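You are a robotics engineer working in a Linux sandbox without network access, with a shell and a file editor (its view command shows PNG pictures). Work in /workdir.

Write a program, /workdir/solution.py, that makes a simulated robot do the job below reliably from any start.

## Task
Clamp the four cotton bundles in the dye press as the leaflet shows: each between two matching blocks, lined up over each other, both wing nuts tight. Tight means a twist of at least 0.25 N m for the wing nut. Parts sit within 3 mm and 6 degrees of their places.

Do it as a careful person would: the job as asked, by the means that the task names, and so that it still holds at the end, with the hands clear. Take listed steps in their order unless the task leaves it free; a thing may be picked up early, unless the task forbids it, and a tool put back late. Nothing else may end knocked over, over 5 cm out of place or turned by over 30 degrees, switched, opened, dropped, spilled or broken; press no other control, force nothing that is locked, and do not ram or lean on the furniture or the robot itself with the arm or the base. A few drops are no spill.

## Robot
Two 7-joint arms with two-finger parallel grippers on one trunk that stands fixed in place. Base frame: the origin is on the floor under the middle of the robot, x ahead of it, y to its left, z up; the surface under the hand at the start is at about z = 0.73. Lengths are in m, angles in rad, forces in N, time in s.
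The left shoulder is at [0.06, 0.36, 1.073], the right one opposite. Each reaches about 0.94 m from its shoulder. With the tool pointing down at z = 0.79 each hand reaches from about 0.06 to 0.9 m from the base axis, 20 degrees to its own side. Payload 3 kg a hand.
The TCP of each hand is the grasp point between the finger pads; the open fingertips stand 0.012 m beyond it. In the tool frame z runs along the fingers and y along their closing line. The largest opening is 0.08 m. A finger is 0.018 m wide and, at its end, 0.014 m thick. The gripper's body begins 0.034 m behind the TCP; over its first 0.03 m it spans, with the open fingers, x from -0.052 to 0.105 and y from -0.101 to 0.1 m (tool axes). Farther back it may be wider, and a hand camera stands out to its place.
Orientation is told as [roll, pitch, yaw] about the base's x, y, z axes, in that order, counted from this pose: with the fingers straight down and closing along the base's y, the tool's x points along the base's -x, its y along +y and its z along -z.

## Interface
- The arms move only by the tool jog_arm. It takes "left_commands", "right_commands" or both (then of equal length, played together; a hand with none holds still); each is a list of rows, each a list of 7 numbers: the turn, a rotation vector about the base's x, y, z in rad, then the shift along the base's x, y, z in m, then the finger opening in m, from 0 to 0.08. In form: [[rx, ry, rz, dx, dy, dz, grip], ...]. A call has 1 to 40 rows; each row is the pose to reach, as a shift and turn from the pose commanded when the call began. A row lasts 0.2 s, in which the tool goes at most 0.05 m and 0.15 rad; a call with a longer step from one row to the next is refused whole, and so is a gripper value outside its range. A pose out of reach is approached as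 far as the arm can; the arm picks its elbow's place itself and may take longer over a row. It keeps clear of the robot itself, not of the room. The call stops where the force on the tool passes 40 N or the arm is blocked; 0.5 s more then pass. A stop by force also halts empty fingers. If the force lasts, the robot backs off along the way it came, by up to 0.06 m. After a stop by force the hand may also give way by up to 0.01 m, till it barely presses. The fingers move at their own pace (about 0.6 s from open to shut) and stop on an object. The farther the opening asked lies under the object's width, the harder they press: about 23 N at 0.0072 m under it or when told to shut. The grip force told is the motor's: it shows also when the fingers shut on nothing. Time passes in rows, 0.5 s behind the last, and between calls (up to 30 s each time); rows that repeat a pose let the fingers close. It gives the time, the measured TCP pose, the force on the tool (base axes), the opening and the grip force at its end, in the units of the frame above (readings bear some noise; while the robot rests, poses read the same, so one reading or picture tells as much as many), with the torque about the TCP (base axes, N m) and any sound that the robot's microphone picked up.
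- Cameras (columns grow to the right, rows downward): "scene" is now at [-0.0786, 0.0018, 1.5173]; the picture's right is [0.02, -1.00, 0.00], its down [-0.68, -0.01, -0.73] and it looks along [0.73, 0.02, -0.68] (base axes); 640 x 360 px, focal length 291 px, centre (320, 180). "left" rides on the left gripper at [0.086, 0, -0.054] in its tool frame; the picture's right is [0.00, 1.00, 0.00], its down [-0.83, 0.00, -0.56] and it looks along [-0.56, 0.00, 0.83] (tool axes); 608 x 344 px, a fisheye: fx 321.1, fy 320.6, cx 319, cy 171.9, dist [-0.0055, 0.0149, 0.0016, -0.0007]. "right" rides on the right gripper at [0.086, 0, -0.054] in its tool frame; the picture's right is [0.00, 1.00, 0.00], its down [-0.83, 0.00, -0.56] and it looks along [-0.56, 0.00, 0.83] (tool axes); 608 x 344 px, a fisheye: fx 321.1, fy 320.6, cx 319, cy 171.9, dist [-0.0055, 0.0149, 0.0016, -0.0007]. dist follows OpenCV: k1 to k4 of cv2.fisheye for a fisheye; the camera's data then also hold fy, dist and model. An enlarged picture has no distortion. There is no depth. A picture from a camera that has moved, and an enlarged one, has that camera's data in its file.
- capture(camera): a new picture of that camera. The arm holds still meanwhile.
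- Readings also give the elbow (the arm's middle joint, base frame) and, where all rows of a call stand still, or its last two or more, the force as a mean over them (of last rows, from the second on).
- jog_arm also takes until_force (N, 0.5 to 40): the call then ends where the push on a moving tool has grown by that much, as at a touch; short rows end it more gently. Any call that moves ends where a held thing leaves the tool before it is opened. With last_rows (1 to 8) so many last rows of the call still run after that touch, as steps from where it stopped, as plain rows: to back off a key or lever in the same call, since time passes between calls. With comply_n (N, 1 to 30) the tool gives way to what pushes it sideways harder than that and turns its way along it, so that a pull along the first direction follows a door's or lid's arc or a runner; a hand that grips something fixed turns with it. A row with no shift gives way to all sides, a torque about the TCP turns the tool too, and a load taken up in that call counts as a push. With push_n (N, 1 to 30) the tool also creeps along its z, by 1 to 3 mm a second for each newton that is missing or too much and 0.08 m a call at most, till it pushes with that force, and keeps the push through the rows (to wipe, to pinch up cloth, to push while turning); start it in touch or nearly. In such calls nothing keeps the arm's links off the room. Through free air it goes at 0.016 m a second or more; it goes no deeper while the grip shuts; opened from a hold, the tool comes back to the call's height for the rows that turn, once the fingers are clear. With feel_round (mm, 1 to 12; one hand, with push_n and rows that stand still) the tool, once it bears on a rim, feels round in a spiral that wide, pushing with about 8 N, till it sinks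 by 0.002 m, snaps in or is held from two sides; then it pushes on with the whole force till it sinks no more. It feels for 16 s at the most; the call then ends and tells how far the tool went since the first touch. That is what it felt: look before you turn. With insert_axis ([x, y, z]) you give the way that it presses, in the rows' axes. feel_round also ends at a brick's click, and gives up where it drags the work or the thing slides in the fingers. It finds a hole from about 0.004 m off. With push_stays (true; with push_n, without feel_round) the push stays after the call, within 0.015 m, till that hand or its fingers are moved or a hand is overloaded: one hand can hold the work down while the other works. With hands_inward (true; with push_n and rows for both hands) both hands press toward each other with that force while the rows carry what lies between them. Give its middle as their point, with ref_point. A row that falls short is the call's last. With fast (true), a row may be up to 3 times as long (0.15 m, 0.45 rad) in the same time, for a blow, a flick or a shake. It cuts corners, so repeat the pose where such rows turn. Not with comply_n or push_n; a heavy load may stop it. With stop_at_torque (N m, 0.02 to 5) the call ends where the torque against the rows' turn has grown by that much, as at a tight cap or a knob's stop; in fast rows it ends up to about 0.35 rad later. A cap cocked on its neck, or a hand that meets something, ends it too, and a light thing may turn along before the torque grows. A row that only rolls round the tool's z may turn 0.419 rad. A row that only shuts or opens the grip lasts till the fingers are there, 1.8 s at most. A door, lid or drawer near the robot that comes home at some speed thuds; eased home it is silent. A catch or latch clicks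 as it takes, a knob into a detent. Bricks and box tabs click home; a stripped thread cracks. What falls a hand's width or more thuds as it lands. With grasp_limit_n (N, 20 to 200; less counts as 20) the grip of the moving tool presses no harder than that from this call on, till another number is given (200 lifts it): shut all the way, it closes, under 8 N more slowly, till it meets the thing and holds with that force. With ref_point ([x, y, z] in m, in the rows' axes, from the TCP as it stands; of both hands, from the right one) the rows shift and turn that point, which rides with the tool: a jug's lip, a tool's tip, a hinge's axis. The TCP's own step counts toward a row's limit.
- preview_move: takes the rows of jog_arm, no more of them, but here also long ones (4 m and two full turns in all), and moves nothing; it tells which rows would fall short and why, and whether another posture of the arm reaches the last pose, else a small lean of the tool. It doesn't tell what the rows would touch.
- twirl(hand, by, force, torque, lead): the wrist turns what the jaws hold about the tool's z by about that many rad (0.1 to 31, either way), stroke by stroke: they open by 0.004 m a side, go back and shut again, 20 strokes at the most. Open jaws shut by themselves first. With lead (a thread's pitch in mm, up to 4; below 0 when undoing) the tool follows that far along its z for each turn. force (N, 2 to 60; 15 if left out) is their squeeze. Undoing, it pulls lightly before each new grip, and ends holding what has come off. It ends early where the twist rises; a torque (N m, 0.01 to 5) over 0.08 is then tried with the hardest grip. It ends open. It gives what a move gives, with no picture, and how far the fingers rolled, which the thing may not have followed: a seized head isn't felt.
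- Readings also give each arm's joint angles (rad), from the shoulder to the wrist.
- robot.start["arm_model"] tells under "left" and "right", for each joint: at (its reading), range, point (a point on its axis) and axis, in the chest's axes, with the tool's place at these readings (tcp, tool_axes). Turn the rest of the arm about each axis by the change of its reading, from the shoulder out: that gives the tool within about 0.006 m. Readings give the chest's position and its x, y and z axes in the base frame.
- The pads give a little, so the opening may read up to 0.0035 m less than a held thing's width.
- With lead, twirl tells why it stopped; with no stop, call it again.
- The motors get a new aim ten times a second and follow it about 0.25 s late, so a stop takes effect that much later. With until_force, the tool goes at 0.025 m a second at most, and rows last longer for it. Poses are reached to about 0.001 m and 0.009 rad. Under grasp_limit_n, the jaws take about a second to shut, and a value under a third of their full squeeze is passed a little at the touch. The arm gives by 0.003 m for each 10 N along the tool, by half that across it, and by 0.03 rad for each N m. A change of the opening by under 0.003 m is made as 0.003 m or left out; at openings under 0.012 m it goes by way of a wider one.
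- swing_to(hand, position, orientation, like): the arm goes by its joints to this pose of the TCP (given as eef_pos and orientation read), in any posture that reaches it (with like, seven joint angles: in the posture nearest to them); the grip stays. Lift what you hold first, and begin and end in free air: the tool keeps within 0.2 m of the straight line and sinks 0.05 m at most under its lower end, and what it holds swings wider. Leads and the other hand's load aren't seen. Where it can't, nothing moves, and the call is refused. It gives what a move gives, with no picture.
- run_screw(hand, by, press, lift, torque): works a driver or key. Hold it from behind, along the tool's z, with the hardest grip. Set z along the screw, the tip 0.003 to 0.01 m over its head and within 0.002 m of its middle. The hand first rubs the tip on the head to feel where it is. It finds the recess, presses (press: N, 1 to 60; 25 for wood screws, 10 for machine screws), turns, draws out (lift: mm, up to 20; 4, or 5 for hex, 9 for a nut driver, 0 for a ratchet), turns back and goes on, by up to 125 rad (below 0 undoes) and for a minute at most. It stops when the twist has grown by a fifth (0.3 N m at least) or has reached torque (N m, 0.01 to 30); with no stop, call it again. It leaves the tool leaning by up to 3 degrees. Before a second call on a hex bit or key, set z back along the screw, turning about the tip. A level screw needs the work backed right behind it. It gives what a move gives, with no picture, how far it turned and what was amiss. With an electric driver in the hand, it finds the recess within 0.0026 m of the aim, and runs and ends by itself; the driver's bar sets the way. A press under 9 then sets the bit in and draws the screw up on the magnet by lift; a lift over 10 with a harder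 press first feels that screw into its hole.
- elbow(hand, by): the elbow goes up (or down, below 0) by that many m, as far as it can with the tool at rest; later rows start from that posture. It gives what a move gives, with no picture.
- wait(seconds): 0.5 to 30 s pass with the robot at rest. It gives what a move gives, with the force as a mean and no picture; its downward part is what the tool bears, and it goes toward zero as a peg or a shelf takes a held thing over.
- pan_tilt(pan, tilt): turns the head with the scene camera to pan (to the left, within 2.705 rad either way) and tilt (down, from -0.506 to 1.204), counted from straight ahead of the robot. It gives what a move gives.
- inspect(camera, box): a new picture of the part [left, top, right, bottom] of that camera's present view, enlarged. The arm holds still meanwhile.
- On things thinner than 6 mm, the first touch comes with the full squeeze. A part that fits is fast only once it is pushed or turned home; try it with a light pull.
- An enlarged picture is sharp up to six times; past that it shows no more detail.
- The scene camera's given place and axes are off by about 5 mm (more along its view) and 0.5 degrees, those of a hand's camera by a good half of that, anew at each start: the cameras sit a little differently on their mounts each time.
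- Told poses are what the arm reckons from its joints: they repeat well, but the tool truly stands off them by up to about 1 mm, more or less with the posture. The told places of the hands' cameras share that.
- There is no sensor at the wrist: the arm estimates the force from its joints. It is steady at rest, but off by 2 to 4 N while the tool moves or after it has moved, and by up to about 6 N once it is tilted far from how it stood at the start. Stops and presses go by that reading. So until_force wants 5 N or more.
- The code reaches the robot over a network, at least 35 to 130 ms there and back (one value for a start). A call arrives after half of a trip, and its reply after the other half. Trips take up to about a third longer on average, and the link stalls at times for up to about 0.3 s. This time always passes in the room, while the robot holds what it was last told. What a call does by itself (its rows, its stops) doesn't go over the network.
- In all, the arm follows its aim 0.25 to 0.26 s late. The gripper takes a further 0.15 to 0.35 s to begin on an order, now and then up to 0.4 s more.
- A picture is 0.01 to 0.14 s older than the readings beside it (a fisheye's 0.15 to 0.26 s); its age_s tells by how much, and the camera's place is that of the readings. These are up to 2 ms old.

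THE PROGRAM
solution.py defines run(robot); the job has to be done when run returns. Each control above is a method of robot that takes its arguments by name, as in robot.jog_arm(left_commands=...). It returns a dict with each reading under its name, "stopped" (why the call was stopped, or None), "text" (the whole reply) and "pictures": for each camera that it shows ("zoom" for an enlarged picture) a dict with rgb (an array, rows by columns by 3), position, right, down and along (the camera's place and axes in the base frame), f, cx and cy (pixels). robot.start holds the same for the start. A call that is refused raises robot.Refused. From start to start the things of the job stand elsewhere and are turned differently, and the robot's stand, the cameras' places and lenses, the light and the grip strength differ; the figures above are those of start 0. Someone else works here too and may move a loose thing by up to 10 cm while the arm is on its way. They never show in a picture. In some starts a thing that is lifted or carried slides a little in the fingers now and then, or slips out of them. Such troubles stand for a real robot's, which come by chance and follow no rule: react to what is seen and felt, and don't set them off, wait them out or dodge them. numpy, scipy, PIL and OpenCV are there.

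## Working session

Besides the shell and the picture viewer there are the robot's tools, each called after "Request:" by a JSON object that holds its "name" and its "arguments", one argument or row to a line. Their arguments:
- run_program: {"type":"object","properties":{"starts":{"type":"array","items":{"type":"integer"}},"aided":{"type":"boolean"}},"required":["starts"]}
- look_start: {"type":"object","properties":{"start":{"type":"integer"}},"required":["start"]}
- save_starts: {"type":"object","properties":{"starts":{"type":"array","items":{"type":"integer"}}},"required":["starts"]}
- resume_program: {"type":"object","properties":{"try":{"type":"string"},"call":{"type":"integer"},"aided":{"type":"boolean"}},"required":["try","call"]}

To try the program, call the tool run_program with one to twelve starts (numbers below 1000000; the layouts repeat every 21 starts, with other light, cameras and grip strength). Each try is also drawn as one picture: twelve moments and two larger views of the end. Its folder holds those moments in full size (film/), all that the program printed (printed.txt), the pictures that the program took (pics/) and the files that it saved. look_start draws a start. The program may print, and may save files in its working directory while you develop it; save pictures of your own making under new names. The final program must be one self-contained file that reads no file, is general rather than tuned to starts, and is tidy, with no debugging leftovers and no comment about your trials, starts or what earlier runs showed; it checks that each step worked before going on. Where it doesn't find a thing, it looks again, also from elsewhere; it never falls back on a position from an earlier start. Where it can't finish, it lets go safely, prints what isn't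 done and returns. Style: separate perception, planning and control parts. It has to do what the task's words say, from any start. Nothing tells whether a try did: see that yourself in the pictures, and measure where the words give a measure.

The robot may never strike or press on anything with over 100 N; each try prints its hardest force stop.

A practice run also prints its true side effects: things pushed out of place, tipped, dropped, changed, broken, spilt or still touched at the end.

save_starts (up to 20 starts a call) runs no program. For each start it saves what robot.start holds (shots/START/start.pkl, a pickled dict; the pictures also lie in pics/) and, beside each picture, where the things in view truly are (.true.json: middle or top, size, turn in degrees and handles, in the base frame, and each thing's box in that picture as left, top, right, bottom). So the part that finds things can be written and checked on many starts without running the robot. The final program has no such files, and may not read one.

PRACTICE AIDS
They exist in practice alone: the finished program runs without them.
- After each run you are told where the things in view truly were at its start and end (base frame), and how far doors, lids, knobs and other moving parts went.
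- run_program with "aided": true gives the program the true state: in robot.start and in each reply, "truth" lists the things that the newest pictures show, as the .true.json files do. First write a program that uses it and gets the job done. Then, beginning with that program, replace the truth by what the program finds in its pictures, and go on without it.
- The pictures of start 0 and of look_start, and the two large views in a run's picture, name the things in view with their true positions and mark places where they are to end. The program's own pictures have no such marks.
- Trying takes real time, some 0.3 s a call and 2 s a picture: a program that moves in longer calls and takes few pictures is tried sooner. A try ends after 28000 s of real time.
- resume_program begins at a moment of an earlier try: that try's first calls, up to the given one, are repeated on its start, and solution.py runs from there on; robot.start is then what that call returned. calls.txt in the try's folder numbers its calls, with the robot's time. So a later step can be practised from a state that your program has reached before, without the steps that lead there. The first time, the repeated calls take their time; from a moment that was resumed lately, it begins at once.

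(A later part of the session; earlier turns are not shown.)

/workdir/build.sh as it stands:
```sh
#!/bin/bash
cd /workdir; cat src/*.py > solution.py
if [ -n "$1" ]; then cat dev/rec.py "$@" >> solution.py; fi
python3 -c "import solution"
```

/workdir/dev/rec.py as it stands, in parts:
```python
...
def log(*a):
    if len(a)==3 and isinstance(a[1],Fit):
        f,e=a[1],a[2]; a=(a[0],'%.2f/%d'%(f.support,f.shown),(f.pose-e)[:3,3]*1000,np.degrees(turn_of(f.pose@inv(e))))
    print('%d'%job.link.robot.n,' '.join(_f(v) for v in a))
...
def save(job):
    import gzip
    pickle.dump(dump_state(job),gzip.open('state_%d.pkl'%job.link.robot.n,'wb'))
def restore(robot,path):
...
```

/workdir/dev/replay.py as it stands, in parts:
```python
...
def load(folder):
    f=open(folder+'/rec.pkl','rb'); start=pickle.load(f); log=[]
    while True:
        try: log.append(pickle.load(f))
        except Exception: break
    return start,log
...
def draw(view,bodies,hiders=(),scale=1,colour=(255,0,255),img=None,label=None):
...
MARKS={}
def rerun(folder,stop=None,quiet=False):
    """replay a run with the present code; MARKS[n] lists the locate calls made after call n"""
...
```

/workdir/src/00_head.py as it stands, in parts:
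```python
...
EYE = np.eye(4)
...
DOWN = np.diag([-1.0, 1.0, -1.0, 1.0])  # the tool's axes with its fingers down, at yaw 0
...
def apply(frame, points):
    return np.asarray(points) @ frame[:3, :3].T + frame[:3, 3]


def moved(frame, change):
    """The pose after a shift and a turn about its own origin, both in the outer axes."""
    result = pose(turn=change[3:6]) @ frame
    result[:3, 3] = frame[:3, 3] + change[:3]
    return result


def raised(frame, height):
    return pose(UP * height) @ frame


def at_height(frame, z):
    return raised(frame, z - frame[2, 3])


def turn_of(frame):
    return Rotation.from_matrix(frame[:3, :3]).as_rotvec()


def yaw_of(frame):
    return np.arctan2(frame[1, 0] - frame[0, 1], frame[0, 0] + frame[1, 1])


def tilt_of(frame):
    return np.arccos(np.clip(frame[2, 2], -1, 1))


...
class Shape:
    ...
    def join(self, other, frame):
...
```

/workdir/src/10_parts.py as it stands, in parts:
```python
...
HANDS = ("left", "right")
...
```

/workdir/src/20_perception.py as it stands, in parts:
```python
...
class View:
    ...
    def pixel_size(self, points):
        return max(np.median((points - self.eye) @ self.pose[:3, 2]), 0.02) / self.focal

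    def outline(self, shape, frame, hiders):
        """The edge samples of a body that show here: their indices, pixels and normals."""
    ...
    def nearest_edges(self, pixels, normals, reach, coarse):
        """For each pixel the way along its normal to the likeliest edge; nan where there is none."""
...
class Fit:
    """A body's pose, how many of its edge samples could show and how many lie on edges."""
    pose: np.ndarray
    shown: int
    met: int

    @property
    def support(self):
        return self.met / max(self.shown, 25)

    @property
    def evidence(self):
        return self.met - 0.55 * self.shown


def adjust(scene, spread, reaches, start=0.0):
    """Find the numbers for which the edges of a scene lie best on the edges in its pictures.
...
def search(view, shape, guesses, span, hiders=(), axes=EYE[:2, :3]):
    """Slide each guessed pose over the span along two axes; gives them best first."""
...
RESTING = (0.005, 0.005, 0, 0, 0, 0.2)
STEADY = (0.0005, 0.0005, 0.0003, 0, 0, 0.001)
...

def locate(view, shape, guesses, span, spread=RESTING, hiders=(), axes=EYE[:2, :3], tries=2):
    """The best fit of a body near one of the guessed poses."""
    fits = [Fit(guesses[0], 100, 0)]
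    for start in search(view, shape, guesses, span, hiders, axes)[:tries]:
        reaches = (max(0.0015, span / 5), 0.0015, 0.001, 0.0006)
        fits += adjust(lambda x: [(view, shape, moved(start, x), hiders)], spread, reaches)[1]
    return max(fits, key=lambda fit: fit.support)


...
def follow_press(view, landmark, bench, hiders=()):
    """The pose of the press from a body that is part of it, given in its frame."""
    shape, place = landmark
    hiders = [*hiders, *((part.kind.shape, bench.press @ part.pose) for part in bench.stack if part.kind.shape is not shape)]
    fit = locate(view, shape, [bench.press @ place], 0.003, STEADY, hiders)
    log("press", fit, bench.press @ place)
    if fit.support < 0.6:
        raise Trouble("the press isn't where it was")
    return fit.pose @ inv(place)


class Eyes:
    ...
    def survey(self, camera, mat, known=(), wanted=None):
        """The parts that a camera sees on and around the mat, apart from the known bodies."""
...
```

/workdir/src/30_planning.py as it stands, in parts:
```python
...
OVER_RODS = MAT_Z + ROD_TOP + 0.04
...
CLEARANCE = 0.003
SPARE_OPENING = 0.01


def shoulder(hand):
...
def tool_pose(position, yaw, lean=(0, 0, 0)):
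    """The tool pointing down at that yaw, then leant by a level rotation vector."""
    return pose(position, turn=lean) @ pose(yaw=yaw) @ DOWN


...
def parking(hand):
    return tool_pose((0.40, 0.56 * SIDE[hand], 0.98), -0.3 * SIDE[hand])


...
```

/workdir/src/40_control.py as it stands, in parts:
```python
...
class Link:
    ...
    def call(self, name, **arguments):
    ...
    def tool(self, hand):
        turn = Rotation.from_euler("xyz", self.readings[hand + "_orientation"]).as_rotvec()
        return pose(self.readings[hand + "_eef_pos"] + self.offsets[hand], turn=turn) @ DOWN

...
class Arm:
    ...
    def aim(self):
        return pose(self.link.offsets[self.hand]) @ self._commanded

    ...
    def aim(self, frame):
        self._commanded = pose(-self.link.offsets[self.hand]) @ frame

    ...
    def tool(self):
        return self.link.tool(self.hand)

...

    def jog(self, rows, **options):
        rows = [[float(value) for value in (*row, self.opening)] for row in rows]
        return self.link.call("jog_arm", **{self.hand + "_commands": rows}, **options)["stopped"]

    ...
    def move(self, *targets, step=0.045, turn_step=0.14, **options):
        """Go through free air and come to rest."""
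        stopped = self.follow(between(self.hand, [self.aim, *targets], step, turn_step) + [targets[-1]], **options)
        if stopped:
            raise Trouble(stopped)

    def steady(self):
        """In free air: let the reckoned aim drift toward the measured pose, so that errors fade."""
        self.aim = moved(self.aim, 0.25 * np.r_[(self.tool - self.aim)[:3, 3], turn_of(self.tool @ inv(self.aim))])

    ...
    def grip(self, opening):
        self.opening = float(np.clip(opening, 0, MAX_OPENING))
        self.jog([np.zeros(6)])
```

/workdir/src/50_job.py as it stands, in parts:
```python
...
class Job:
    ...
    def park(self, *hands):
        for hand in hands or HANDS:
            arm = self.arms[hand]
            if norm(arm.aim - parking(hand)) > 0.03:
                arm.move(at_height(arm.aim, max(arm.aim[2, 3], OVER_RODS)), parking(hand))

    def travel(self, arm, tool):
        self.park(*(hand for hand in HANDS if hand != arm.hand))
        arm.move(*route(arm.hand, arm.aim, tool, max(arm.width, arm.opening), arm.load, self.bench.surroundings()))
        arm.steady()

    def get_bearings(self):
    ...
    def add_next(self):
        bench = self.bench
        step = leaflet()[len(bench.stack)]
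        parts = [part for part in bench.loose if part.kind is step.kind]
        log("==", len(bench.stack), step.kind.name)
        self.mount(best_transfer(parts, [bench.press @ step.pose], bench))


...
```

```bash
cd /workdir && python3 - <<'E'
import json,glob
for s in range(10):
    d=json.load(open(glob.glob(f'shots/{s}/pics/*scene*.true.json')[0]))
    print(s,' | '.join(f"{t['name'][:6]} {t['centre'][0]:.3f},{t['centre'][1]:.3f},{t['yaw']:.0f}" for t in d['things'] if any(k in t['name'] for k in ('press','board','bar','washer'))), ' blocks x max %.3f'%max(t['centre'][0] for t in d['things'] if 'block' in t['name']))
E
```

```text
0 press  0.794,0.054,177 | middle 0.841,0.314,-91 | clamp  0.829,-0.286,-91 | thick  0.702,-0.024,9  blocks x max 0.744
1 press  0.720,0.054,-90 | middle 0.778,0.355,-90 | clamp  0.782,-0.245,-90 | thick  0.637,-0.045,179  blocks x max 0.682
2 press  0.864,0.025,-90 | middle 0.923,0.325,-90 | clamp  0.924,-0.275,-90 | thick  0.677,0.165,100  blocks x max 0.827
3 press  0.777,-0.035,-90 | middle 0.837,0.265,-90 | clamp  0.836,-0.335,-90 | thick  0.687,-0.130,24  blocks x max 0.740
4 press  0.830,-0.040,-90 | middle 0.888,0.260,-90 | clamp  0.891,-0.340,-90 | thick  0.698,0.011,71  blocks x max 0.792
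5 press  0.673,-0.042,-90 | middle 0.732,0.258,-90 | clamp  0.734,-0.342,-90 | thick  0.534,-0.031,19  blocks x max 0.636
6 press  0.872,-0.006,-90 | middle 0.934,0.294,-90 | clamp  0.929,-0.306,-90 | thick  0.781,-0.061,-144  blocks x max 0.836
7 press  0.778,-0.004,-89 | middle 0.831,0.298,-89 | clamp  0.845,-0.302,-89 | thick  0.625,0.063,145  blocks x max 0.737
8 press  0.717,-0.037,-89 | middle 0.774,0.264,-89 | clamp  0.780,-0.336,-89 | thick  0.538,-0.180,-136  blocks x max 0.679
9 press  0.790,0.024,174 | middle 0.827,0.294,-89 | clamp  0.838,-0.306,-89 | thick  0.690,-0.084,-38  blocks x max 0.733
```

```bash
cd /workdir && cat > dev/t_stack.py <<'E'
def main(robot):
    global job
    job=Job(robot); job.get_bearings()
    bad=0
    while len(job.bench.stack)<16 and bad<4:
        save(job)
        try: job.add_next()
        except Trouble as t:
            print('TROUBLE',t); bad+=1
            for a in job.arms.values():
                log(a.hand,a.aim[:3,3]*1000,a.width)
                if a.load is not None and a.width>0.004 and 'left the tool' not in str(t): return
                a.load=None; a.grip(0.08)
            job.park()
            job.bench.loose=job.eyes.survey("scene",job.bench.mat,[job.bench.press_body])
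            print(len(job.bench.loose),'loose')
    save(job)
    for p in job.bench.loose: print(p.kind.name,p.middle,tilt_of(p.pose))
E
./build.sh dev/t_stack.py
```

```text
(no output)
```

Request:
{"name": "run_program", "arguments": {
  "starts": [8,1],
  "aided": true
}}

```text
start 8: the program ran to its end; ended at 367 s after 281 calls; force stops 0; side effects: dp cloth4 is still touched; picture: runs/016_start8/film.png
truly, at the start (base frame, m): press base middle [0.717, -0.037, 0.817], turned -89.0 degrees; middle board middle [0.774, 0.264, 0.745], turned -89.0 degrees; clamp bar middle [0.78, -0.336, 0.746], turned -89.0 degrees; triangle block middle [0.588, 0.211, 0.746], turned -89.0 degrees; triangle block middle [0.679, 0.132, 0.746], turned -119.0 degrees; cotton bundle middle [0.585, -0.278, 0.748], turned -95.0 degrees; hexagon block middle [0.673, 0.368, 0.746], turned -64.0 degrees; hexagon block middle [0.584, 0.289, 0.746], turned -94.0 degrees; cotton bundle middle [0.586, -0.378, 0.748], turned -91.0 degrees; round block middle [0.675, 0.212, 0.746], turned -39.0 degrees; round block middle [0.585, 0.133, 0.746], turned -69.0 degrees; cotton bundle middle [0.68, -0.277, 0.748], turned -87.0 degrees; square block middle [0.583, 0.367, 0.746], turned -14.0 degrees; square block middle [0.674, 0.29, 0.746], turned -44.0 degrees; cotton bundle middle [0.681, -0.377, 0.748], turned -83.0 degrees; thick washer middle [0.538, -0.18, 0.743], turned -136.0 degrees
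truly, at the end (base frame, m): press base middle [0.717, -0.037, 0.817], turned -89.0 degrees; middle board middle [0.718, -0.037, 0.813], turned -89.0 degrees; clamp bar middle [0.78, -0.336, 0.746], turned -89.0 degrees; triangle block middle [0.721, 0.005, 0.767], turned -90.0 degrees; triangle block middle [0.715, 0.007, 0.8], turned 31.0 degrees; cotton bundle middle [0.718, -0.077, 0.784], turned -89.0 degrees; hexagon block middle [0.719, -0.079, 0.8], turned -89.0 degrees; hexagon block middle [0.718, -0.079, 0.767], turned -90.0 degrees; cotton bundle middle [0.586, -0.378, 0.748], turned -91.0 degrees; round block middle [0.675, 0.212, 0.746], turned -39.0 degrees; round block middle [0.718, 0.005, 0.822], turned -76.0 degrees; cotton bundle middle [0.717, 0.005, 0.784], turned -89.0 degrees; square block middle [0.719, -0.079, 0.822], turned 1.0 degrees; square block middle [0.674, 0.29, 0.746], turned -44.0 degrees; cotton bundle middle [0.715, -0.026, 0.933], turned -89.0 degrees; thick washer middle [0.538, -0.18, 0.743], turned -136.0 degrees

166 seen 1.00/57 [-0.1 0.1 0.1] [-0.4 0.2 -0.1]
171 held 1.00/57 [0.0 0.1 -0.2] [-0.3 -0.1 -0.2]
171 press 1.00/68 [-0.3 0.8 0.1] [-0.0 -0.0 0.0]
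174 held 1.00/57 [-0.0 0.2 -0.3] [-0.1 0.0 -0.2]
174 press 1.00/58 [-0.1 -1.9 0.1] [-0.0 -0.0 0.0]
176 touch True -0.1 [-0.6 0.0 1.6]
180 seen 1.00/83 [-0.1 -1.1 0.7] [-0.9 0.1 -0.0]
180 == 5 hexagon block
183 seen 1.00/86 [-0.8 -0.1 0.0] [0.0 0.0 -0.0]
186 width -0.8
188 seen 1.00/64 [0.4 -0.1 -0.0] [0.0 0.0 -0.4]
188 seen 1.00/64 [-0.5 1.0 0.8] [1.3 0.6 -0.1]
193 held 0.98/63 [-0.0 -0.1 -0.0] [0.0 0.0 0.3]
193 press 1.00/63 [0.5 3.0 0.1] [-0.0 -0.0 -0.0]
196 held 1.00/64 [-0.0 -0.1 -0.0] [0.1 -0.0 0.2]
196 press 1.00/56 [0.2 -2.8 -0.2] [0.0 0.0 0.0]
198 touch False -4.0 [0.2 1.9 5.1]
202 seen 1.00/86 [0.9 -0.0 0.6] [1.0 -0.0 0.1]
202 == 6 middle board
205 press 0.99/218 [-0.2 0.7 0.2] [-0.0 -0.0 -0.0]
208 seen 1.00/257 [-0.5 -0.3 -0.0] [-0.0 -0.0 -0.0]
211 width -0.1
213 seen 1.00/200 [0.2 -0.1 -0.0] [-0.0 -0.0 0.0]
213 seen 1.00/199 [-0.0 -0.1 -0.1] [-0.1 -0.1 -0.0]
218 held 0.99/199 [-0.0 -0.0 -0.0] [-0.0 0.0 -0.0]
219 press 0.99/384 [0.1 -0.4 -0.1] [-0.0 -0.0 0.0]
219 seen 0.97/313 [-0.1 0.2 -0.0] [0.0 0.0 0.1]
219 along 0.6
221 touch True 0.1 [0.0 1.6 0.7]
225 seen 0.99/243 [1.0 -0.7 -0.2] [-0.2 -0.0 0.0]
225 == 7 round block
228 seen 1.00/62 [-0.1 -0.4 -0.0] [0.0 -0.0 0.5]
231 width -1.2
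233 seen 1.00/42 [0.2 -0.4 -0.0] [0.0 -0.0 1.6]
233 seen 1.00/40 [-0.1 -0.2 -0.3] [0.9 -0.4 -1.7]
238 held 1.00/41 [0.0 0.0 0.1] [0.1 -0.1 0.4]
238 press 0.99/118 [0.6 -1.2 -0.3] [-0.0 -0.0 0.0]
241 held 1.00/42 [-0.2 -0.4 -0.4] [-1.0 0.5 -0.2]
241 press 0.93/107 [-0.5 0.1 0.2] [-0.0 -0.0 -0.0]
243 touch True 0.7 [-0.9 0.7 -0.3]
247 seen 1.00/35 [0.5 -0.4 0.5] [-0.6 0.3 0.0]
247 == 8 square block
250 seen 1.00/90 [-0.8 -0.5 -0.0] [0.0 -0.0 -0.2]
253 width -0.8
255 seen 1.00/63 [0.6 -0.2 0.0] [-0.0 0.0 -0.1]
255 seen 1.00/63 [0.0 0.1 0.6] [0.8 -0.2 0.1]
260 held 1.00/63 [-0.1 -0.3 -3.5] [-0.3 0.0 -0.0]
260 SLID
260 press 0.97/64 [0.9 0.2 -0.1] [0.0 -0.0 -0.0]
263 held 1.00/63 [-0.0 -0.2 -0.2] [-0.4 -0.2 0.2]
263 press 0.94/96 [-0.0 -0.0 0.3] [-0.0 -0.0 0.0]
265 touch True -0.4 [-1.1 0.7 1.2]
269 seen 1.00/65 [0.7 0.3 0.5] [0.4 -0.2 0.4]
269 == 9 cotton bundle
273 seen 1.00/130 [-0.2 0.5 0.0] [-0.0 -0.0 0.5]
276 width -0.6
278 seen 1.00/106 [0.3 0.7 0.0] [0.0 -0.0 0.1]
278 seen 1.00/106 [0.1 -0.4 0.4] [-0.3 -0.3 -0.1]
TROUBLE the arm fell short of its aim
280 left [400.0 560.0 980.0] 47.9
281 right [715.2 -24.8 943.4] 55.3

start 1: the program crashed; ended at 318 s after 235 calls; force stops 0; side effects: none; picture: runs/016_start1/film.png
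truly, at the start (base frame, m): press base middle [0.72, 0.054, 0.817], turned -90.0 degrees; middle board middle [0.778, 0.355, 0.745], turned -90.0 degrees; clamp bar middle [0.782, -0.245, 0.746], turned -90.0 degrees; triangle block middle [0.592, 0.302, 0.746], turned -90.0 degrees; triangle block middle [0.682, 0.223, 0.746], turned -120.0 degrees; cotton bundle middle [0.587, -0.187, 0.748], turned -96.0 degrees; hexagon block middle [0.677, 0.459, 0.746], turned -65.0 degrees; hexagon block middle [0.588, 0.38, 0.746], turned -95.0 degrees; cotton bundle middle [0.588, -0.287, 0.748], turned -92.0 degrees; round block middle [0.678, 0.303, 0.746], turned -40.0 degrees; round block middle [0.589, 0.224, 0.746], turned -70.0 degrees; cotton bundle middle [0.682, -0.186, 0.748], turned -88.0 degrees; square block middle [0.587, 0.458, 0.746], turned -15.0 degrees; square block middle [0.678, 0.381, 0.746], turned -45.0 degrees; cotton bundle middle [0.683, -0.286, 0.748], turned -84.0 degrees; thick washer middle [0.637, -0.045, 0.743], turned 179.0 degrees
truly, at the end (base frame, m): press base middle [0.72, 0.054, 0.817], turned -90.0 degrees; middle board middle [0.721, 0.053, 0.813], turned -90.0 degrees; clamp bar middle [0.783, -0.245, 0.746], turned -90.0 degrees; triangle block middle [0.725, 0.096, 0.767], turned -90.0 degrees; triangle block middle [0.719, 0.1, 0.8], turned 31.0 degrees; cotton bundle middle [0.721, 0.094, 0.784], turned 0.0 degrees; hexagon block middle [0.721, 0.013, 0.8], turned -90.0 degrees; hexagon block middle [0.721, 0.013, 0.767], turned -89.0 degrees; cotton bundle middle [0.588, -0.287, 0.748], turned -92.0 degrees; round block middle [0.678, 0.303, 0.746], turned -40.0 degrees; round block middle [0.721, 0.095, 0.822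], turned -72.0 degrees; cotton bundle middle [0.722, 0.012, 0.784], turned -90.0 degrees; square block middle [0.721, 0.012, 0.822], turned 0.0 degrees; square block middle [0.678, 0.381, 0.746], turned -45.0 degrees; cotton bundle middle [0.683, -0.286, 0.748], turned -84.0 degrees; thick washer middle [0.637, -0.045, 0.743], turned 179.0 degrees
-0.8 0.8] [-1.0 0.3 0.2]
146 == 5 hexagon block
149 seen 1.00/86 [0.2 -0.0 0.0] [-0.0 -0.0 0.0]
152 width -0.9
154 seen 0.90/63 [0.6 -0.2 0.0] [-0.0 -0.0 0.3]
154 seen 1.00/63 [-0.6 0.9 0.8] [0.6 0.6 -0.2]
159 held 1.00/63 [-0.1 0.1 0.1] [0.8 -0.0 -0.3]
159 press 0.97/65 [-0.4 2.2 0.1] [0.0 0.0 0.0]
162 held 1.00/63 [-0.1 0.1 0.2] [0.9 -0.4 -0.3]
162 press 1.00/53 [0.2 -3.0 -0.1] [0.0 0.0 0.0]
164 touch True 0.1 [0.6 2.0 3.4]
168 seen 1.00/86 [0.0 0.3 0.6] [1.4 -0.0 -0.4]
168 == 6 middle board
171 press 0.96/220 [-0.3 -0.9 -0.1] [0.0 0.0 -0.0]
174 seen 1.00/257 [0.4 -0.2 -0.0] [-0.0 0.0 0.1]
177 width -0.2
179 seen 1.00/189 [-0.6 -0.2 -0.0] [-0.0 0.0 -0.0]
179 seen 1.00/187 [-0.0 -0.0 0.0] [-0.1 0.1 -0.0]
184 held 1.00/187 [-0.0 0.0 -0.0] [0.0 0.1 -0.0]
185 press 0.99/383 [0.1 -0.3 0.2] [0.0 -0.0 -0.0]
185 seen 0.98/304 [0.1 0.1 0.0] [0.0 0.0 0.0]
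185 along 0.4
187 touch True 0.5 [-1.3 0.7 4.5]
191 seen 1.00/244 [0.1 -0.7 0.0] [-0.1 0.3 -0.0]
191 == 7 round block
194 seen 1.00/62 [0.0 -0.1 -0.0] [0.0 -0.0 0.4]
197 width -1.3
199 seen 1.00/40 [-0.4 -0.4 -0.0] [0.0 -0.0 -3.2]
199 seen 1.00/40 [-0.0 0.0 -0.0] [0.8 -0.3 -2.2]
204 held 1.00/42 [0.1 0.1 0.1] [0.1 0.1 2.4]
204 press 0.99/122 [0.2 -0.8 0.2] [-0.0 -0.0 0.0]
207 held 1.00/40 [0.1 0.2 0.0] [-0.4 0.2 -2.0]
207 press 1.00/108 [0.2 -0.2 0.2] [-0.0 -0.0 -0.0]
209 touch True 0.2 [-0.7 0.4 4.6]
213 seen 1.00/35 [0.4 0.2 0.4] [-1.1 0.3 -0.3]
213 == 8 square block
216 seen 1.00/90 [0.2 -0.4 0.0] [-0.0 0.0 0.1]
219 width -0.8
221 seen 0.69/62 [0.2 -0.4 0.0] [-0.0 0.0 0.1]
221 seen 1.00/63 [0.0 0.8 0.9] [-0.5 0.3 -0.2]
226 held 1.00/63 [-0.0 -0.4 -0.1] [0.7 -0.0 -0.1]
226 press 1.00/69 [0.1 -0.2 -0.3] [-0.0 -0.0 -0.0]
229 held 1.00/63 [0.0 -0.6 -0.1] [0.9 -0.2 0.2]
229 SLID
229 press 0.93/92 [0.1 -0.0 -0.0] [-0.0 0.0 -0.1]
231 touch True 0.1 [-0.9 1.0 2.7]
235 seen 1.00/66 [0.2 1.5 0.8] [0.4 -0.1 0.0]
235 == 9 cotton bundle
Traceback (most recent call last):
  File "solution.py", line 1361, in run
    try: main(Rec(robot))
         ~~~~^^^^^^^^^^^^
  File "solution.py", line 1398, in main
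    try: job.add_next()
         ~~~~~~~~~~~~^^
  File "solution.py", line 1336, in add_next
    self.mount(best_transfer(parts, [bench.press @ step.pose], bench))
    ~~~~~~~~~~^^^^^^^^^^^^^^^^^^^^^^^^^^^^^^^^^^^^^^^^^^^^^^^^^^^^^^^^
  File "solution.py", line 1284, in mount
    bench, kind = self.bench, transfer.part.kind
                              ^^^^^^^^^^^^^
AttributeError: 'NoneType' object has no attribute 'part'
```

```bash
cd /workdir && python3 - <<'E'
from dev.replay import *
st,log=load('runs/016_start8')
for i in (278,279):
    n,k,o=log[i]; print(i+1,n,len(k.get('right_commands',[])),np.array(k.get('right_commands'))[-1]); print(o['text'][:1500] if i==279 else o['right_joint angles'], o['right_orientation'])
print(st['arm_model']['right'])
E
```

```text
279 jog_arm 4 [ 0.    0.   -0.    0.    0.    0.04  0.  ]
[2.224, -1.023, -2.155, 1.845, -1.082, 0.935, -1.091] [0.002, -0.002, 1.684]
280 jog_arm 16 [-0.0001  0.0022 -0.1089  0.0371  0.3815  0.0884  0.    ]
time_s: 365.7
left_eef_pos: [0.4, 0.5601, 0.9797]
left_orientation: [0.0, 0.002, -0.3]
left_contact_force: [0.3, -0.6, -0.4]
left_ft_torque: [-0.08, -0.09, -0.05]
left_grip_width: 0.0479
left_gripper_force: 0.0
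left_joint angles: [-0.377, -0.333, -0.159, 2.681, -0.073, 0.792, -0.777]
left_elbow: [0.031, 0.3629, 1.3979]
right_eef_pos: [0.7151, -0.025, 0.9433]
right_orientation: [0.007, -0.003, 1.581]
right_contact_force: [-0.9, 0.7, -1.4]
right_ft_torque: [-0.06, -0.13, 0.07]
right_grip_width: 0.0553
right_gripper_force: 23.1
right_joint angles: [2.859, -1.393, -1.606, 1.25, -1.382, 1.597, -0.614]
right_elbow: [0.3818, -0.3681, 1.126]
right hand out of reach, approached as far as the arm can: row 13 (row 13: joint 1 at its end (1 is at the shoulder); short by 0.031 m and 0.0 rad)
right joints allow a turn about the tool's z of: [2.618, -2.967]
chest position: [0.0, -0.0001, 1.073]
chest axes: [[1.0, 0.0, 0.0], [0.0, 1.0, 0.0], [0.0, 0.0, 1.0]]
head pan, tilt: [-0.002, 0.768] [0.007, -0.003, 1.581]
{'at': [0.08133, -0.02635, 0.02635, 2.14885, 0.0007, 1.01945, 0.10681], 'range': [[-2.86234, 2.86234], [-1.72788, 1.72788], [-2.86234, 2.86234], [0.10472, 3.03687], [-2.86234, 2.86234], [-0.57596, 3.12414], [-3.64774, 2.07694]], 'point': [[0.06, -0.36, 0.0], [0.06, -0.36, 0.0], [0.0517, -0.3607, 0.3159], [0.1337, -0.3518, 0.3181], [0.5018, -0.3121, 0.1871], [0.5018, -0.3121, 0.1871], [0.5893, -0.3027, 0.0801]], 'axis': [[0.0, 0.0, 1.0], [-0.0813, 0.9967, 0.0], [-0.0263, -0.0021, 0.9997], [-0.1075, 0.9942, -0.0007], [0.8468, 0.0912, -0.524], [-0.1072, 0.9942, -0.0001], [-0.0001, -0.0001, -1.0]], 'slides': [False, False, False, False, False, False, False], 'tcp': [0.5893, -0.3027, -0.0199], 'tool_axes': [[-1.0, -0.0005, 0.0001], [-0.0005, 1.0, -0.0001], [-0.0001, -0.0001, -1.0]]}
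```

```bash
cd /workdir && python3 - <<'E'
from dev.replay import *
st,log=load('runs/016_start8')
for hand in ('right','left'):
  last=None
  for i,(n,k,o) in enumerate(log):
    if n=='jog_arm' and hand+'_commands' in k:
        q=np.array(o[hand+'_joint angles'])
        if last is None or np.abs(q-last).max()>0.35:
            print(hand[0],i+1,np.round(q,2),np.round(o[hand+'_eef_pos'],2),round(o[hand+'_orientation'][2],2),np.round(o[hand+'_elbow'],2)); last=q
E
```

```text
r 2 [-0.19 -0.35 -0.36  2.68 -0.17  0.8  -0.71] [ 0.4  -0.56  0.98] 0.3 [ 0.02 -0.38  1.4 ]
r 15 [ 0.31  0.56  0.08  1.42 -0.05  1.16 -1.25] [ 0.72 -0.1   1.01] 1.65 [ 0.28 -0.28  1.3 ]
r 18 [ 0.58  0.44 -0.12  1.62  0.06  1.08  0.4 ] [ 0.66 -0.05  1.01] 0.04 [ 0.24 -0.25  1.32]
r 22 [ 0.1  -0.4  -0.65  2.67 -0.33  0.83 -0.58] [ 0.4  -0.56  0.98] 0.3 [ 0.   -0.42  1.39]
r 86 [ 0.41  0.67 -0.28  1.9   0.31  0.61 -1.68] [ 0.68 -0.28  0.79] 1.61 [ 0.31 -0.28  1.27]
r 98 [ 0.12 -0.42 -0.68  2.67 -0.35  0.83 -0.57] [ 0.4  -0.56  0.98] 0.3 [-0.   -0.42  1.39]
r 113 [ 0.46  0.68 -0.33  1.89  0.37  0.62 -1.71] [ 0.68 -0.28  0.79] 1.6 [ 0.3  -0.27  1.27]
r 122 [ 0.7   0.96 -0.27  1.26  0.27  0.96 -1.2 ] [0.72 0.   0.83] 1.58 [ 0.31 -0.18  1.19]
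r 135 [ 1.17  0.41 -0.97  2.18  0.48  0.78  1.15] [ 0.6  -0.24  0.92] -1.26 [ 0.19 -0.23  1.34]
r 136 [ 0.99  0.66 -0.77  2.21  0.85  0.6   1.25] [ 0.59 -0.28  0.79] -1.67 [ 0.24 -0.19  1.29]
r 145 [ 0.94  0.98 -0.71  1.45  0.71  0.98  1.6 ] [ 0.72 -0.08  0.83] -1.55 [ 0.28 -0.15  1.2 ]
r 158 [ 0.59 -0.73 -1.13  2.63 -0.77  1.03 -0.25] [ 0.4  -0.56  0.98] 0.3 [-0.05 -0.53  1.33]
r 271 [ 2.22 -1.03 -2.15  1.84 -1.08  0.94 -1.08] [ 0.68 -0.38  0.79] 1.67 [ 0.29 -0.55  1.2 ]
r 280 [ 2.86 -1.39 -1.61  1.25 -1.38  1.6  -0.61] [ 0.72 -0.02  0.94] 1.58 [ 0.38 -0.37  1.13]
l 1 [-0.1  -0.36 -0.45  2.68 -0.22  0.8  -0.67] [0.4  0.56 0.98] -0.3 [0.01 0.39 1.39]
l 7 [ 0.47  0.73  0.01  1.15 -0.01  1.26 -1.27] [0.73 0.02 1.01] -1.75 [0.3  0.24 1.25]
l 10 [ 0.73  0.59 -0.2   1.39  0.12  1.17  0.37] [ 0.66 -0.03  1.01] -0.15 [0.25 0.21 1.29]
l 14 [ 0.21 -0.44 -0.76  2.67 -0.41  0.85 -0.52] [0.4  0.56 0.98] -0.3 [-0.01  0.43  1.38]
l 40 [ 0.42  0.49 -0.13  2.2   0.14  0.46  1.76] [0.59 0.21 0.8 ] 1.59 [0.27 0.28 1.31]
l 49 [ 0.56  0.96 -0.09  1.26  0.1   0.93  2.02] [0.72 0.   0.82] 1.57 [0.32 0.21 1.19]
l 62 [-0.06  0.18  0.24  2.22 -0.05  0.75 -1.15] [0.6  0.26 0.94] -1.37 [0.2  0.35 1.37]
l 66 [-0.04  0.51  0.15  2.26 -0.22  0.38 -1.36] [0.58 0.29 0.77] -1.66 [0.29 0.36 1.31]
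l 72 [ 0.46  1.17  0.26  0.88 -0.27  1.12 -0.87] [ 0.72 -0.08  0.82] -1.56 [0.34 0.2  1.12]
l 85 [-0.35 -0.34 -0.19  2.68 -0.09  0.79 -0.77] [0.4  0.56 0.98] -0.3 [0.03 0.36 1.4 ]
l 159 [ 0.19  0.71  0.18  1.79 -0.2   0.65 -0.57] [0.67 0.13 0.8 ] -1.05 [0.32 0.3  1.26]
l 168 [ 0.61  0.91 -0.18  1.27  0.17  0.98  1.98] [0.72 0.01 0.85] 1.57 [0.31 0.2  1.2 ]
l 181 [-0.12  0.62  0.1   1.96 -0.11  0.57 -1.08] [0.67 0.37 0.8 ] -1.13 [0.31 0.38 1.28]
l 190 [ 0.45  1.12  0.27  0.9  -0.26  1.15 -0.88] [ 0.72 -0.08  0.85] -1.56 [0.34 0.2  1.14]
l 206 [-0.02  0.82  0.22  1.45 -0.2   0.89 -1.31] [0.77 0.25 0.85] -1.56 [0.35 0.35 1.23]
l 215 [ 0.39  0.92  0.28  1.06 -0.24  1.19 -0.91] [ 0.72 -0.05  0.93] -1.56 [0.33 0.23 1.2 ]
l 226 [ 0.08  0.56  0.3   2.11 -0.33  0.52 -1.37] [0.59 0.13 0.8 ] -2.0 [0.29 0.32 1.3 ]
l 235 [ 0.24  0.89  0.36  1.29 -0.33  1.02 -1.46] [0.72 0.01 0.87] -2.11 [0.34 0.26 1.21]
l 248 [-0.25  0.45  0.21  2.3  -0.22  0.41 -1.68] [0.58 0.37 0.8 ] -1.82 [0.27 0.39 1.32]
l 257 [ 0.43  1.09  0.31  0.91 -0.3   1.18 -0.86] [ 0.72 -0.08  0.87] -1.56 [0.34 0.21 1.15]
l 270 [-0.38 -0.33 -0.16  2.68 -0.08  0.79 -0.78] [0.4  0.56 0.98] -0.3 [0.03 0.36 1.4 ]
```

```bash
cd /workdir && ls runs/016_start8 | tr '\n' ' '; cat > dev/t_x.py <<'E'
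def main(robot):
    global job
    job=restore(robot,'/workdir/runs/016_start8/state_269.pkl')
    L=job.link; a=job.arms['right']
    def show(tag): print(tag,L.readings['time_s'],L.readings['right_joint angles'],np.round((a.tool-a.aim)[:3,3]*1000,1),np.round(turn_of(a.tool@inv(a.aim)),3),L.readings['right_elbow'])
    show('0')
    r=L.call('elbow',hand='right',by=0.3); show('elbow'); print([l for l in r['text'].split('\n') if not l.startswith(('left_','right_','chest','head'))])
    r=L.call('elbow',hand='right',by=0.3); show('elbow')
    job.park('left')
    a.move(tool_pose((0.68,-0.38,0.85),1.68)); show('moved')
    r=L.call('elbow',hand='right',by=0.3); show('elbow')
    a.move(tool_pose((0.6,-0.28,0.85),-1.68)); show('moved')
    r=L.call('elbow',hand='right',by=0.3); show('elbow')
    job.park('right'); show('parked')
    r=L.call('swing_to',hand='right',position=[0.4,-0.56,0.98],orientation=[0,0,0.3],like=[-0.53,-0.35,0,2.68,0,0.8,-0.8]); show('swing');print([l for l in r['text'].split('\n') if not l.startswith(('left_','right_','chest','head'))])
E
./build.sh dev/t_x.py
```

```text
calls.txt film film.png pics printed.txt rec.pkl solution.py state_112.pkl state_134.pkl state_157.pkl state_180.pkl state_202.pkl state_225.pkl state_247.pkl state_269.pkl state_39.pkl state_61.pkl state_84.pkl 
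```

Request:
{"name": "resume_program", "arguments": {
  "try": "runs/016_start8",
  "call": 269
}}

```text
start 8: the program ran to its end; ended at 370 s after 10 calls; force stops 0; side effects: none; picture: runs/017_start8/film.png
truly, at the start (base frame, m): press base middle [0.717, -0.037, 0.817], turned -89.0 degrees; middle board middle [0.774, 0.264, 0.745], turned -89.0 degrees; clamp bar middle [0.78, -0.336, 0.746], turned -89.0 degrees; triangle block middle [0.588, 0.211, 0.746], turned -89.0 degrees; triangle block middle [0.679, 0.132, 0.746], turned -119.0 degrees; cotton bundle middle [0.585, -0.278, 0.748], turned -95.0 degrees; hexagon block middle [0.673, 0.368, 0.746], turned -64.0 degrees; hexagon block middle [0.584, 0.289, 0.746], turned -94.0 degrees; cotton bundle middle [0.586, -0.378, 0.748], turned -91.0 degrees; round block middle [0.675, 0.212, 0.746], turned -39.0 degrees; round block middle [0.585, 0.133, 0.746], turned -69.0 degrees; cotton bundle middle [0.68, -0.277, 0.748], turned -87.0 degrees; square block middle [0.583, 0.367, 0.746], turned -14.0 degrees; square block middle [0.674, 0.29, 0.746], turned -44.0 degrees; cotton bundle middle [0.681, -0.377, 0.748], turned -83.0 degrees; thick washer middle [0.538, -0.18, 0.743], turned -136.0 degrees
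truly, at the end (base frame, m): press base middle [0.717, -0.037, 0.817], turned -89.0 degrees; middle board middle [0.718, -0.037, 0.813], turned -89.0 degrees; clamp bar middle [0.78, -0.336, 0.746], turned -89.0 degrees; triangle block middle [0.721, 0.005, 0.767], turned -90.0 degrees; triangle block middle [0.715, 0.007, 0.8], turned 31.0 degrees; cotton bundle middle [0.718, -0.077, 0.784], turned -89.0 degrees; hexagon block middle [0.719, -0.079, 0.8], turned -89.0 degrees; hexagon block middle [0.718, -0.079, 0.767], turned -90.0 degrees; cotton bundle middle [0.586, -0.378, 0.748], turned -91.0 degrees; round block middle [0.675, 0.212, 0.746], turned -39.0 degrees; round block middle [0.718, 0.005, 0.822], turned -76.0 degrees; cotton bundle middle [0.717, 0.005, 0.784], turned -89.0 degrees; square block middle [0.719, -0.079, 0.822], turned 1.0 degrees; square block middle [0.674, 0.29, 0.746], turned -44.0 degrees; cotton bundle middle [0.681, -0.377, 0.748], turned -83.0 degrees; thick washer middle [0.538, -0.18, 0.743], turned -136.0 degrees
0 345.7 [0.588, -0.719, -1.127, 2.63, -0.764, 1.025, -0.255] [ 0.3  0.8 -0.7] [ 0.005 -0.003 -0.001] [-0.05, -0.523, 1.3339]
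elbow 347.1 [0.103, -0.407, -0.654, 2.674, -0.326, 0.824, -0.583] [ 0.5  1.1 -0.8] [ 0.005 -0.003 -0.001] [0.0009, -0.4169, 1.3893]
['time_s: 347.1', 'right hand out of reach, approached as far as the arm can: row 1']
elbow 348.2 [-0.129, -0.358, -0.415, 2.681, -0.192, 0.799, -0.686] [ 0.4  1.  -0.8] [ 0.005 -0.003 -0.001] [0.016, -0.3881, 1.395]
moved 355.7 [0.087, 0.527, -0.124, 1.946, 0.113, 0.677, -1.785] [ 0.1  0.6 -0.9] [ 0.009  0.003 -0.003] [0.29, -0.3502, 1.3051]
elbow 356.6 [0.087, 0.527, -0.124, 1.948, 0.112, 0.675, -1.784] [-0.   0.7 -0.9] [ 0.009  0.001 -0.005] [0.29, -0.3502, 1.3051]
moved 362.9 [0.908, 0.485, -0.737, 2.21, 0.552, 0.635, 1.454] [ 0.1  0.8 -0.5] [-0.003  0.002 -0.002] [0.2279, -0.2349, 1.3241]
elbow 364.2 [0.539, 0.382, -0.377, 2.231, 0.25, 0.567, 1.655] [ 0.2  0.6 -0.4] [-0.005  0.001  0.001] [0.238, -0.2891, 1.3369]
parked 368.3 [0.269, -0.473, -0.827, 2.669, -0.447, 0.855, -0.492] [-0.7  0.8 -0.9] [ 0.007 -0.005 -0.005] [-0.0149, -0.4439, 1.3799]
swing 370.4 [-0.506, -0.332, -0.026, 2.684, -0.014, 0.784, -0.824] [-0.1 -0.2 -0.2] [-0.002 -0.003 -0.   ] [0.037, -0.35, 1.3989]
['time_s: 370.4']
```

```bash
cd /workdir && python3 - <<'E'
import re
p='src/20_perception.py'; s=open(p).read()
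s=s.replace('''    fit = locate(view, shape, [bench.press @ place], 0.003, STEADY, hiders)
''','''    fit = refine(view, shape, bench.press @ place, 0.002, STEADY, hiders)
''')
s=s.replace('''def locate(view, shape, guesses, span, spread=RESTING, hiders=(), axes=EYE[:2, :3], tries=2):
    """The best fit of a body near one of the guessed poses."""
    fits = [Fit(guesses[0], 100, 0)]
    for start in search(view, shape, guesses, span, hiders, axes)[:tries]:
        reaches = (max(0.0015, span / 5), 0.0015, 0.001, 0.0006)
        fits += adjust(lambda x: [(view, shape, moved(start, x), hiders)], spread, reaches)[1]
    return max(fits, key=lambda fit: fit.support)
''','''def refine(view, shape, start, reach, spread=RESTING, hiders=()):
    """The fit of a body whose edges are all within reach of where the start pose puts them."""
    reaches = (reach, 0.0015, 0.001, 0.0006)
    return adjust(lambda change: [(view, shape, moved(start, change), hiders)], spread, reaches)[1][0]


def locate(view, shape, guesses, span, spread=RESTING, hiders=(), axes=EYE[:2, :3], tries=2):
    """The best fit of a body near one of the guessed poses."""
    fits = [refine(view, shape, start, max(0.0015, span / 5), spread, hiders)
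            for start in search(view, shape, guesses, span, hiders, axes)[:tries]]
    return max(fits, key=lambda fit: fit.support, default=Fit(guesses[0], 100, 0))
''')
open(p,'w').write(s)
p='src/30_planning.py'; s=open(p).read()
s=s.replace('''SPARE_OPENING = 0.01
''','''SPARE_OPENING = 0.01
PARKED_JOINTS = (-0.53, -0.33, 0.0, 2.68, 0.0, 0.78, -0.83)
''')
open(p,'w').write(s)
p='src/40_control.py'; s=open(p).read()
s=s.replace('''    def steady(self):''','''    def park(self):
        """Go out of the way, and there raise the elbow, which drifts aside as the arm works."""
        goal = parking(self.hand)
        if norm(self.aim - goal) > 0.03:
            self.move(at_height(self.aim, max(self.aim[2, 3], OVER_RODS)), goal)
            self.link.call("swing_to", hand=self.hand, position=self._commanded[:3, 3].tolist(),
                           orientation=[0.0, 0.0, float(yaw_of(goal @ DOWN))], like=list(PARKED_JOINTS))

    def steady(self):''')
s=s.replace('''    def jog(self, rows''','''    @property
    def elbow_is_aside(self):
        return abs(self.link.readings[self.hand + "_joint angles"][2]) > 0.6

    def jog(self, rows''')
open(p,'w').write(s)
p='src/50_job.py'; s=open(p).read()
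s=s.replace('''            arm = self.arms[hand]
            if norm(arm.aim - parking(hand)) > 0.03:
                arm.move(at_height(arm.aim, max(arm.aim[2, 3], OVER_RODS)), parking(hand))
''','''            self.arms[hand].park()
''')
s=s.replace('''        self.park(*(hand for hand in HANDS if hand != arm.hand))
''','''        self.park(*(hand for hand in HANDS if hand != arm.hand or (arm.elbow_is_aside and not arm.load)))
''')
open(p,'w').write(s)
E
cat > dev/t_stack.py <<'E'
FROM='/workdir/runs/016_start8/state_269.pkl'
def main(robot):
    global job
    if FROM: job=restore(robot,FROM); job.arms['right'].aim=raised(job.arms['right'].aim,0); job.arms['right'].move(raised(job.arms['right'].aim,0.04)); job.park()
    else: job=Job(robot); job.get_bearings()
    bad=0
    while len(job.bench.stack)<16 and bad<4:
        save(job)
        try: job.add_next()
        except Trouble as t:
            print('TROUBLE',t); bad+=1
            for a in job.arms.values():
                log(a.hand,a.aim[:3,3]*1000,a.width)
                if a.load is not None and a.width>0.004 and 'left the tool' not in str(t): return
                a.load=None; a.grip(0.08)
            job.park()
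            job.bench.loose=job.eyes.survey("scene",job.bench.mat,[job.bench.press_body])
            print(len(job.bench.loose),'loose')
    save(job)
    for p in job.bench.loose: print(p.kind.name,p.middle,tilt_of(p.pose))
E
./build.sh dev/t_stack.py
```

```text
(no output)
```

Request:
{"name": "resume_program", "arguments": {
  "try": "runs/016_start8",
  "call": 269
}}

```text
start 8: the program ran to its end; ended at 465 s after 87 calls; force stops 0; side effects: dp round low is still touched; picture: runs/018_start8/film.png
truly, at the start (base frame, m): press base middle [0.717, -0.037, 0.817], turned -89.0 degrees; middle board middle [0.774, 0.264, 0.745], turned -89.0 degrees; clamp bar middle [0.78, -0.336, 0.746], turned -89.0 degrees; triangle block middle [0.588, 0.211, 0.746], turned -89.0 degrees; triangle block middle [0.679, 0.132, 0.746], turned -119.0 degrees; cotton bundle middle [0.585, -0.278, 0.748], turned -95.0 degrees; hexagon block middle [0.673, 0.368, 0.746], turned -64.0 degrees; hexagon block middle [0.584, 0.289, 0.746], turned -94.0 degrees; cotton bundle middle [0.586, -0.378, 0.748], turned -91.0 degrees; round block middle [0.675, 0.212, 0.746], turned -39.0 degrees; round block middle [0.585, 0.133, 0.746], turned -69.0 degrees; cotton bundle middle [0.68, -0.277, 0.748], turned -87.0 degrees; square block middle [0.583, 0.367, 0.746], turned -14.0 degrees; square block middle [0.674, 0.29, 0.746], turned -44.0 degrees; cotton bundle middle [0.681, -0.377, 0.748], turned -83.0 degrees; thick washer middle [0.538, -0.18, 0.743], turned -136.0 degrees
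truly, at the end (base frame, m): press base middle [0.717, -0.037, 0.817], turned -89.0 degrees; middle board middle [0.718, -0.037, 0.813], turned -89.0 degrees; clamp bar middle [0.78, -0.336, 0.746], turned -89.0 degrees; triangle block middle [0.721, 0.005, 0.767], turned -90.0 degrees; triangle block middle [0.715, 0.008, 0.8], turned 31.0 degrees; cotton bundle middle [0.718, -0.077, 0.784], turned -89.0 degrees; cotton bundle middle [0.719, -0.078, 0.838], turned -89.0 degrees; round block middle [0.718, 0.005, 0.895], turned -37.0 degrees; round block middle [0.718, 0.005, 0.822], turned -76.0 degrees; cotton bundle middle [0.717, 0.005, 0.784], turned -89.0 degrees; square block middle [0.719, -0.079, 0.822], turned 1.0 degrees; square block middle [0.674, 0.29, 0.746], turned -44.0 degrees; cotton bundle middle [0.718, 0.004, 0.838], turned -90.0 degrees; thick washer middle [0.538, -0.18, 0.743], turned -136.0 degrees; thick washer middle [0.53, -0.02, 0.743], turned 109.0 degrees; wing nut middle [0.6, -0.046, 0.747], turned -51.0 degrees
5 == 9 cotton bundle
8 seen 1.00/130 [-0.3 0.4 -0.0] [-0.0 -0.0 0.6]
11 width -0.6
13 seen 1.00/106 [-0.1 0.2 0.0] [0.0 -0.0 0.1]
13 seen 1.00/106 [0.2 -0.5 0.5] [-0.0 -0.4 -0.2]
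18 held 0.96/106 [-0.0 -0.3 0.0] [0.1 0.3 0.2]
18 press 0.65/60 [-0.1 -0.2 -0.2] [-0.0 -0.0 -0.0]
21 held 0.97/106 [-0.0 -0.3 -0.0] [0.1 0.3 0.2]
21 press 1.00/37 [-0.3 0.3 -0.2] [0.0 0.0 -0.0]
23 touch True 0.7 [-0.5 -0.8 2.4]
27 seen 0.98/130 [0.5 -1.1 1.2] [-0.7 -0.0 -0.3]
27 == 10 cotton bundle
31 seen 1.00/130 [-0.3 0.9 -0.0] [0.0 -0.0 2.0]
34 width -0.6
36 seen 1.00/107 [-0.3 -0.3 -0.0] [0.0 -0.0 -0.1]
36 seen 1.00/106 [0.0 -0.1 -0.1] [0.2 -0.2 0.0]
TROUBLE stopped in row 4 (right hand): the held thing left the tool; the commanded pose is now the measured one
38 left [400.0 560.0 980.0] 47.9
39 right [585.3 -377.1 936.0] 0.0
6 loose
50 == 10 cotton bundle
53 seen 1.00/130 [-0.2 0.3 0.0] [0.0 -0.0 0.3]
56 width -0.6
58 seen 1.00/107 [-0.0 -0.5 0.0] [0.0 -0.0 -0.1]
58 seen 1.00/107 [0.0 0.2 0.1] [0.2 -0.2 0.1]
63 held 1.00/106 [-0.0 0.3 -4.9] [-0.0 0.1 -0.2]
63 SLID
63 press 0.85/47 [0.1 0.2 -0.1] [0.0 0.0 -0.0]
66 held 1.00/106 [0.0 -0.0 0.0] [0.0 0.0 0.1]
66 press 0.71/34 [0.2 0.3 0.3] [-0.0 0.0 -0.0]
68 touch True 0.6 [0.1 -1.1 0.4]
72 seen 1.00/130 [0.3 1.0 1.1] [1.3 -0.1 0.0]
72 == 11 round block
77 seen 1.00/62 [-1.1 -0.7 -0.0] [-0.0 -0.0 1.3]
80 width -1.0
82 seen 0.88/43 [-0.1 0.5 -0.0] [-0.0 0.0 3.0]
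82 seen 0.98/43 [-0.1 -0.0 0.1] [-1.3 0.3 10.2]
87 held 0.56/43 [0.1 0.4 -0.3] [0.8 0.0 5.9]
TROUBLE the round block has slipped in the fingers
87 left [717.8 4.9 906.1] 41.0
```

```bash
cd /workdir && python3 - <<'E'
from dev.replay import *
R=rerun('runs/018_start8',quiet=True)
show([82,87,18,66],2,0.75)
E
```

```text
TROUBLE stopped in row 4 (right hand): the held thing left the tool; the commanded pose is now the measured one
6 loose
TROUBLE the round block has slipped in the fingers
```

View /tmp/s.png

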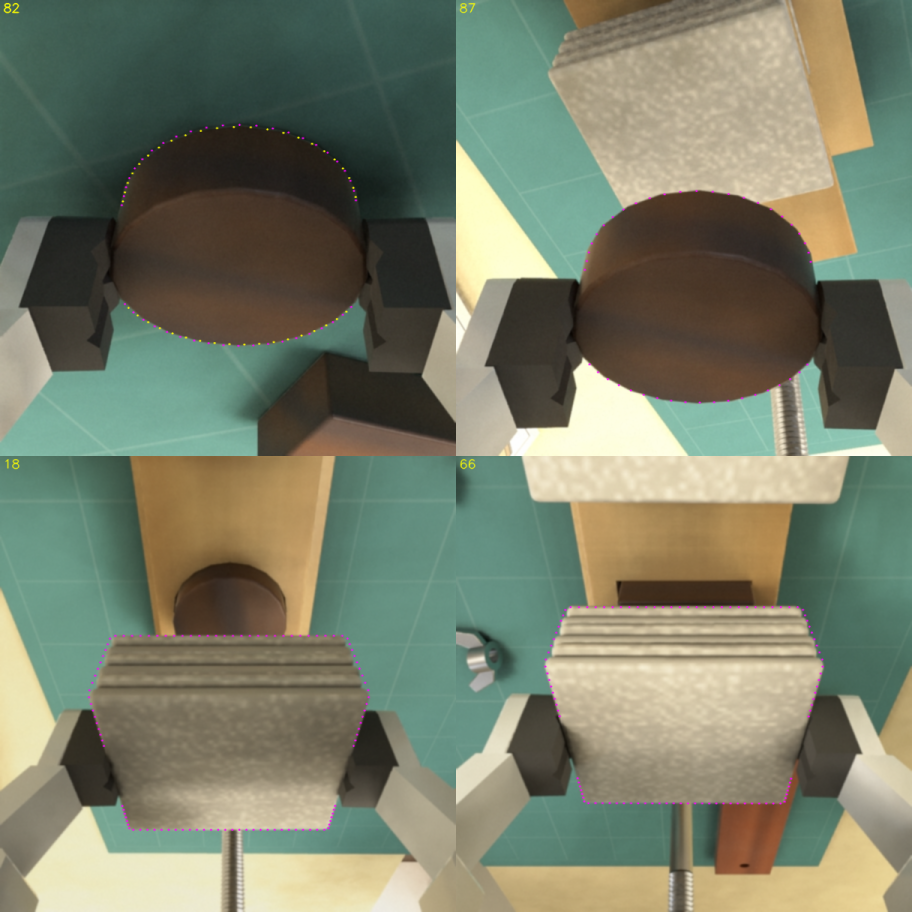

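```bash
cd /workdir && cat dev/resid.py; python3 - <<'E'
from dev.replay import *
R=rerun('runs/018_start8',quiet=True)
v,sh,g,f,h=MARKS[87][0]
shown,px,n=v.outline(sh,f.pose,h); size=v.pixel_size(S.apply(f.pose,sh.points[shown]))
print(size*1000, np.round(v.nearest_edges(px,n,8,1)*size*1000,2))
im=draw(v,[(sh,f.pose)],scale=2)
cv2.imwrite('/tmp/s.png',im[450:1150,250:1050])
E
```

```text
import sys; sys.path.insert(0,'/workdir/dev')
from replay import *
from solution import *
from scipy.optimize import least_squares
def fit_model(view,shape,frame,hiders,deform,nd,free):
    """deform(points,params)->points ; returns params, pose change"""
    shown,px,n=view.outline(shape,frame,hiders); P=shape.points[shown]
    w=view.nearest_edges(px,n,0.0008/view.pixel_size(apply(frame,P)),1); k=~np.isnan(w); P,t,n=P[k],px[k]+w[k,None]*n[k],n[k]
    free=np.array(free,float)
    def res(x): return np.r_[((view.project(apply(moved(frame,x[nd:]*free*1e-3),deform(P,x[:nd]*1e-3)))-t)*n).sum(1),x*0.01]
    r=least_squares(res,np.zeros(nd+6),loss='cauchy',f_scale=0.7)
    return r.x[:nd],r.x[nd:]*free,np.median(np.abs(r.fun))
TROUBLE stopped in row 4 (right hand): the held thing left the tool; the commanded pose is now the measured one
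6 loose
TROUBLE the round block has slipped in the fingers
0.13361870284993513 [-0.    0.01  0.01 -0.12 -0.05 -0.12 -0.05 -0.29  0.28 -0.01  0.02 -0.02 -0.1   0.08 -0.08  0.01 -0.01 -0.04  0.08 -0.06  0.07 -0.06 -0.04 -0.01 -0.14  0.06 -0.03  0.04  0.29  0.33  0.32 -0.13 -0.1
 -0.03 -0.08  0.07  0.    0.04  0.04  0.04  0.1   0.02  0.08]
```

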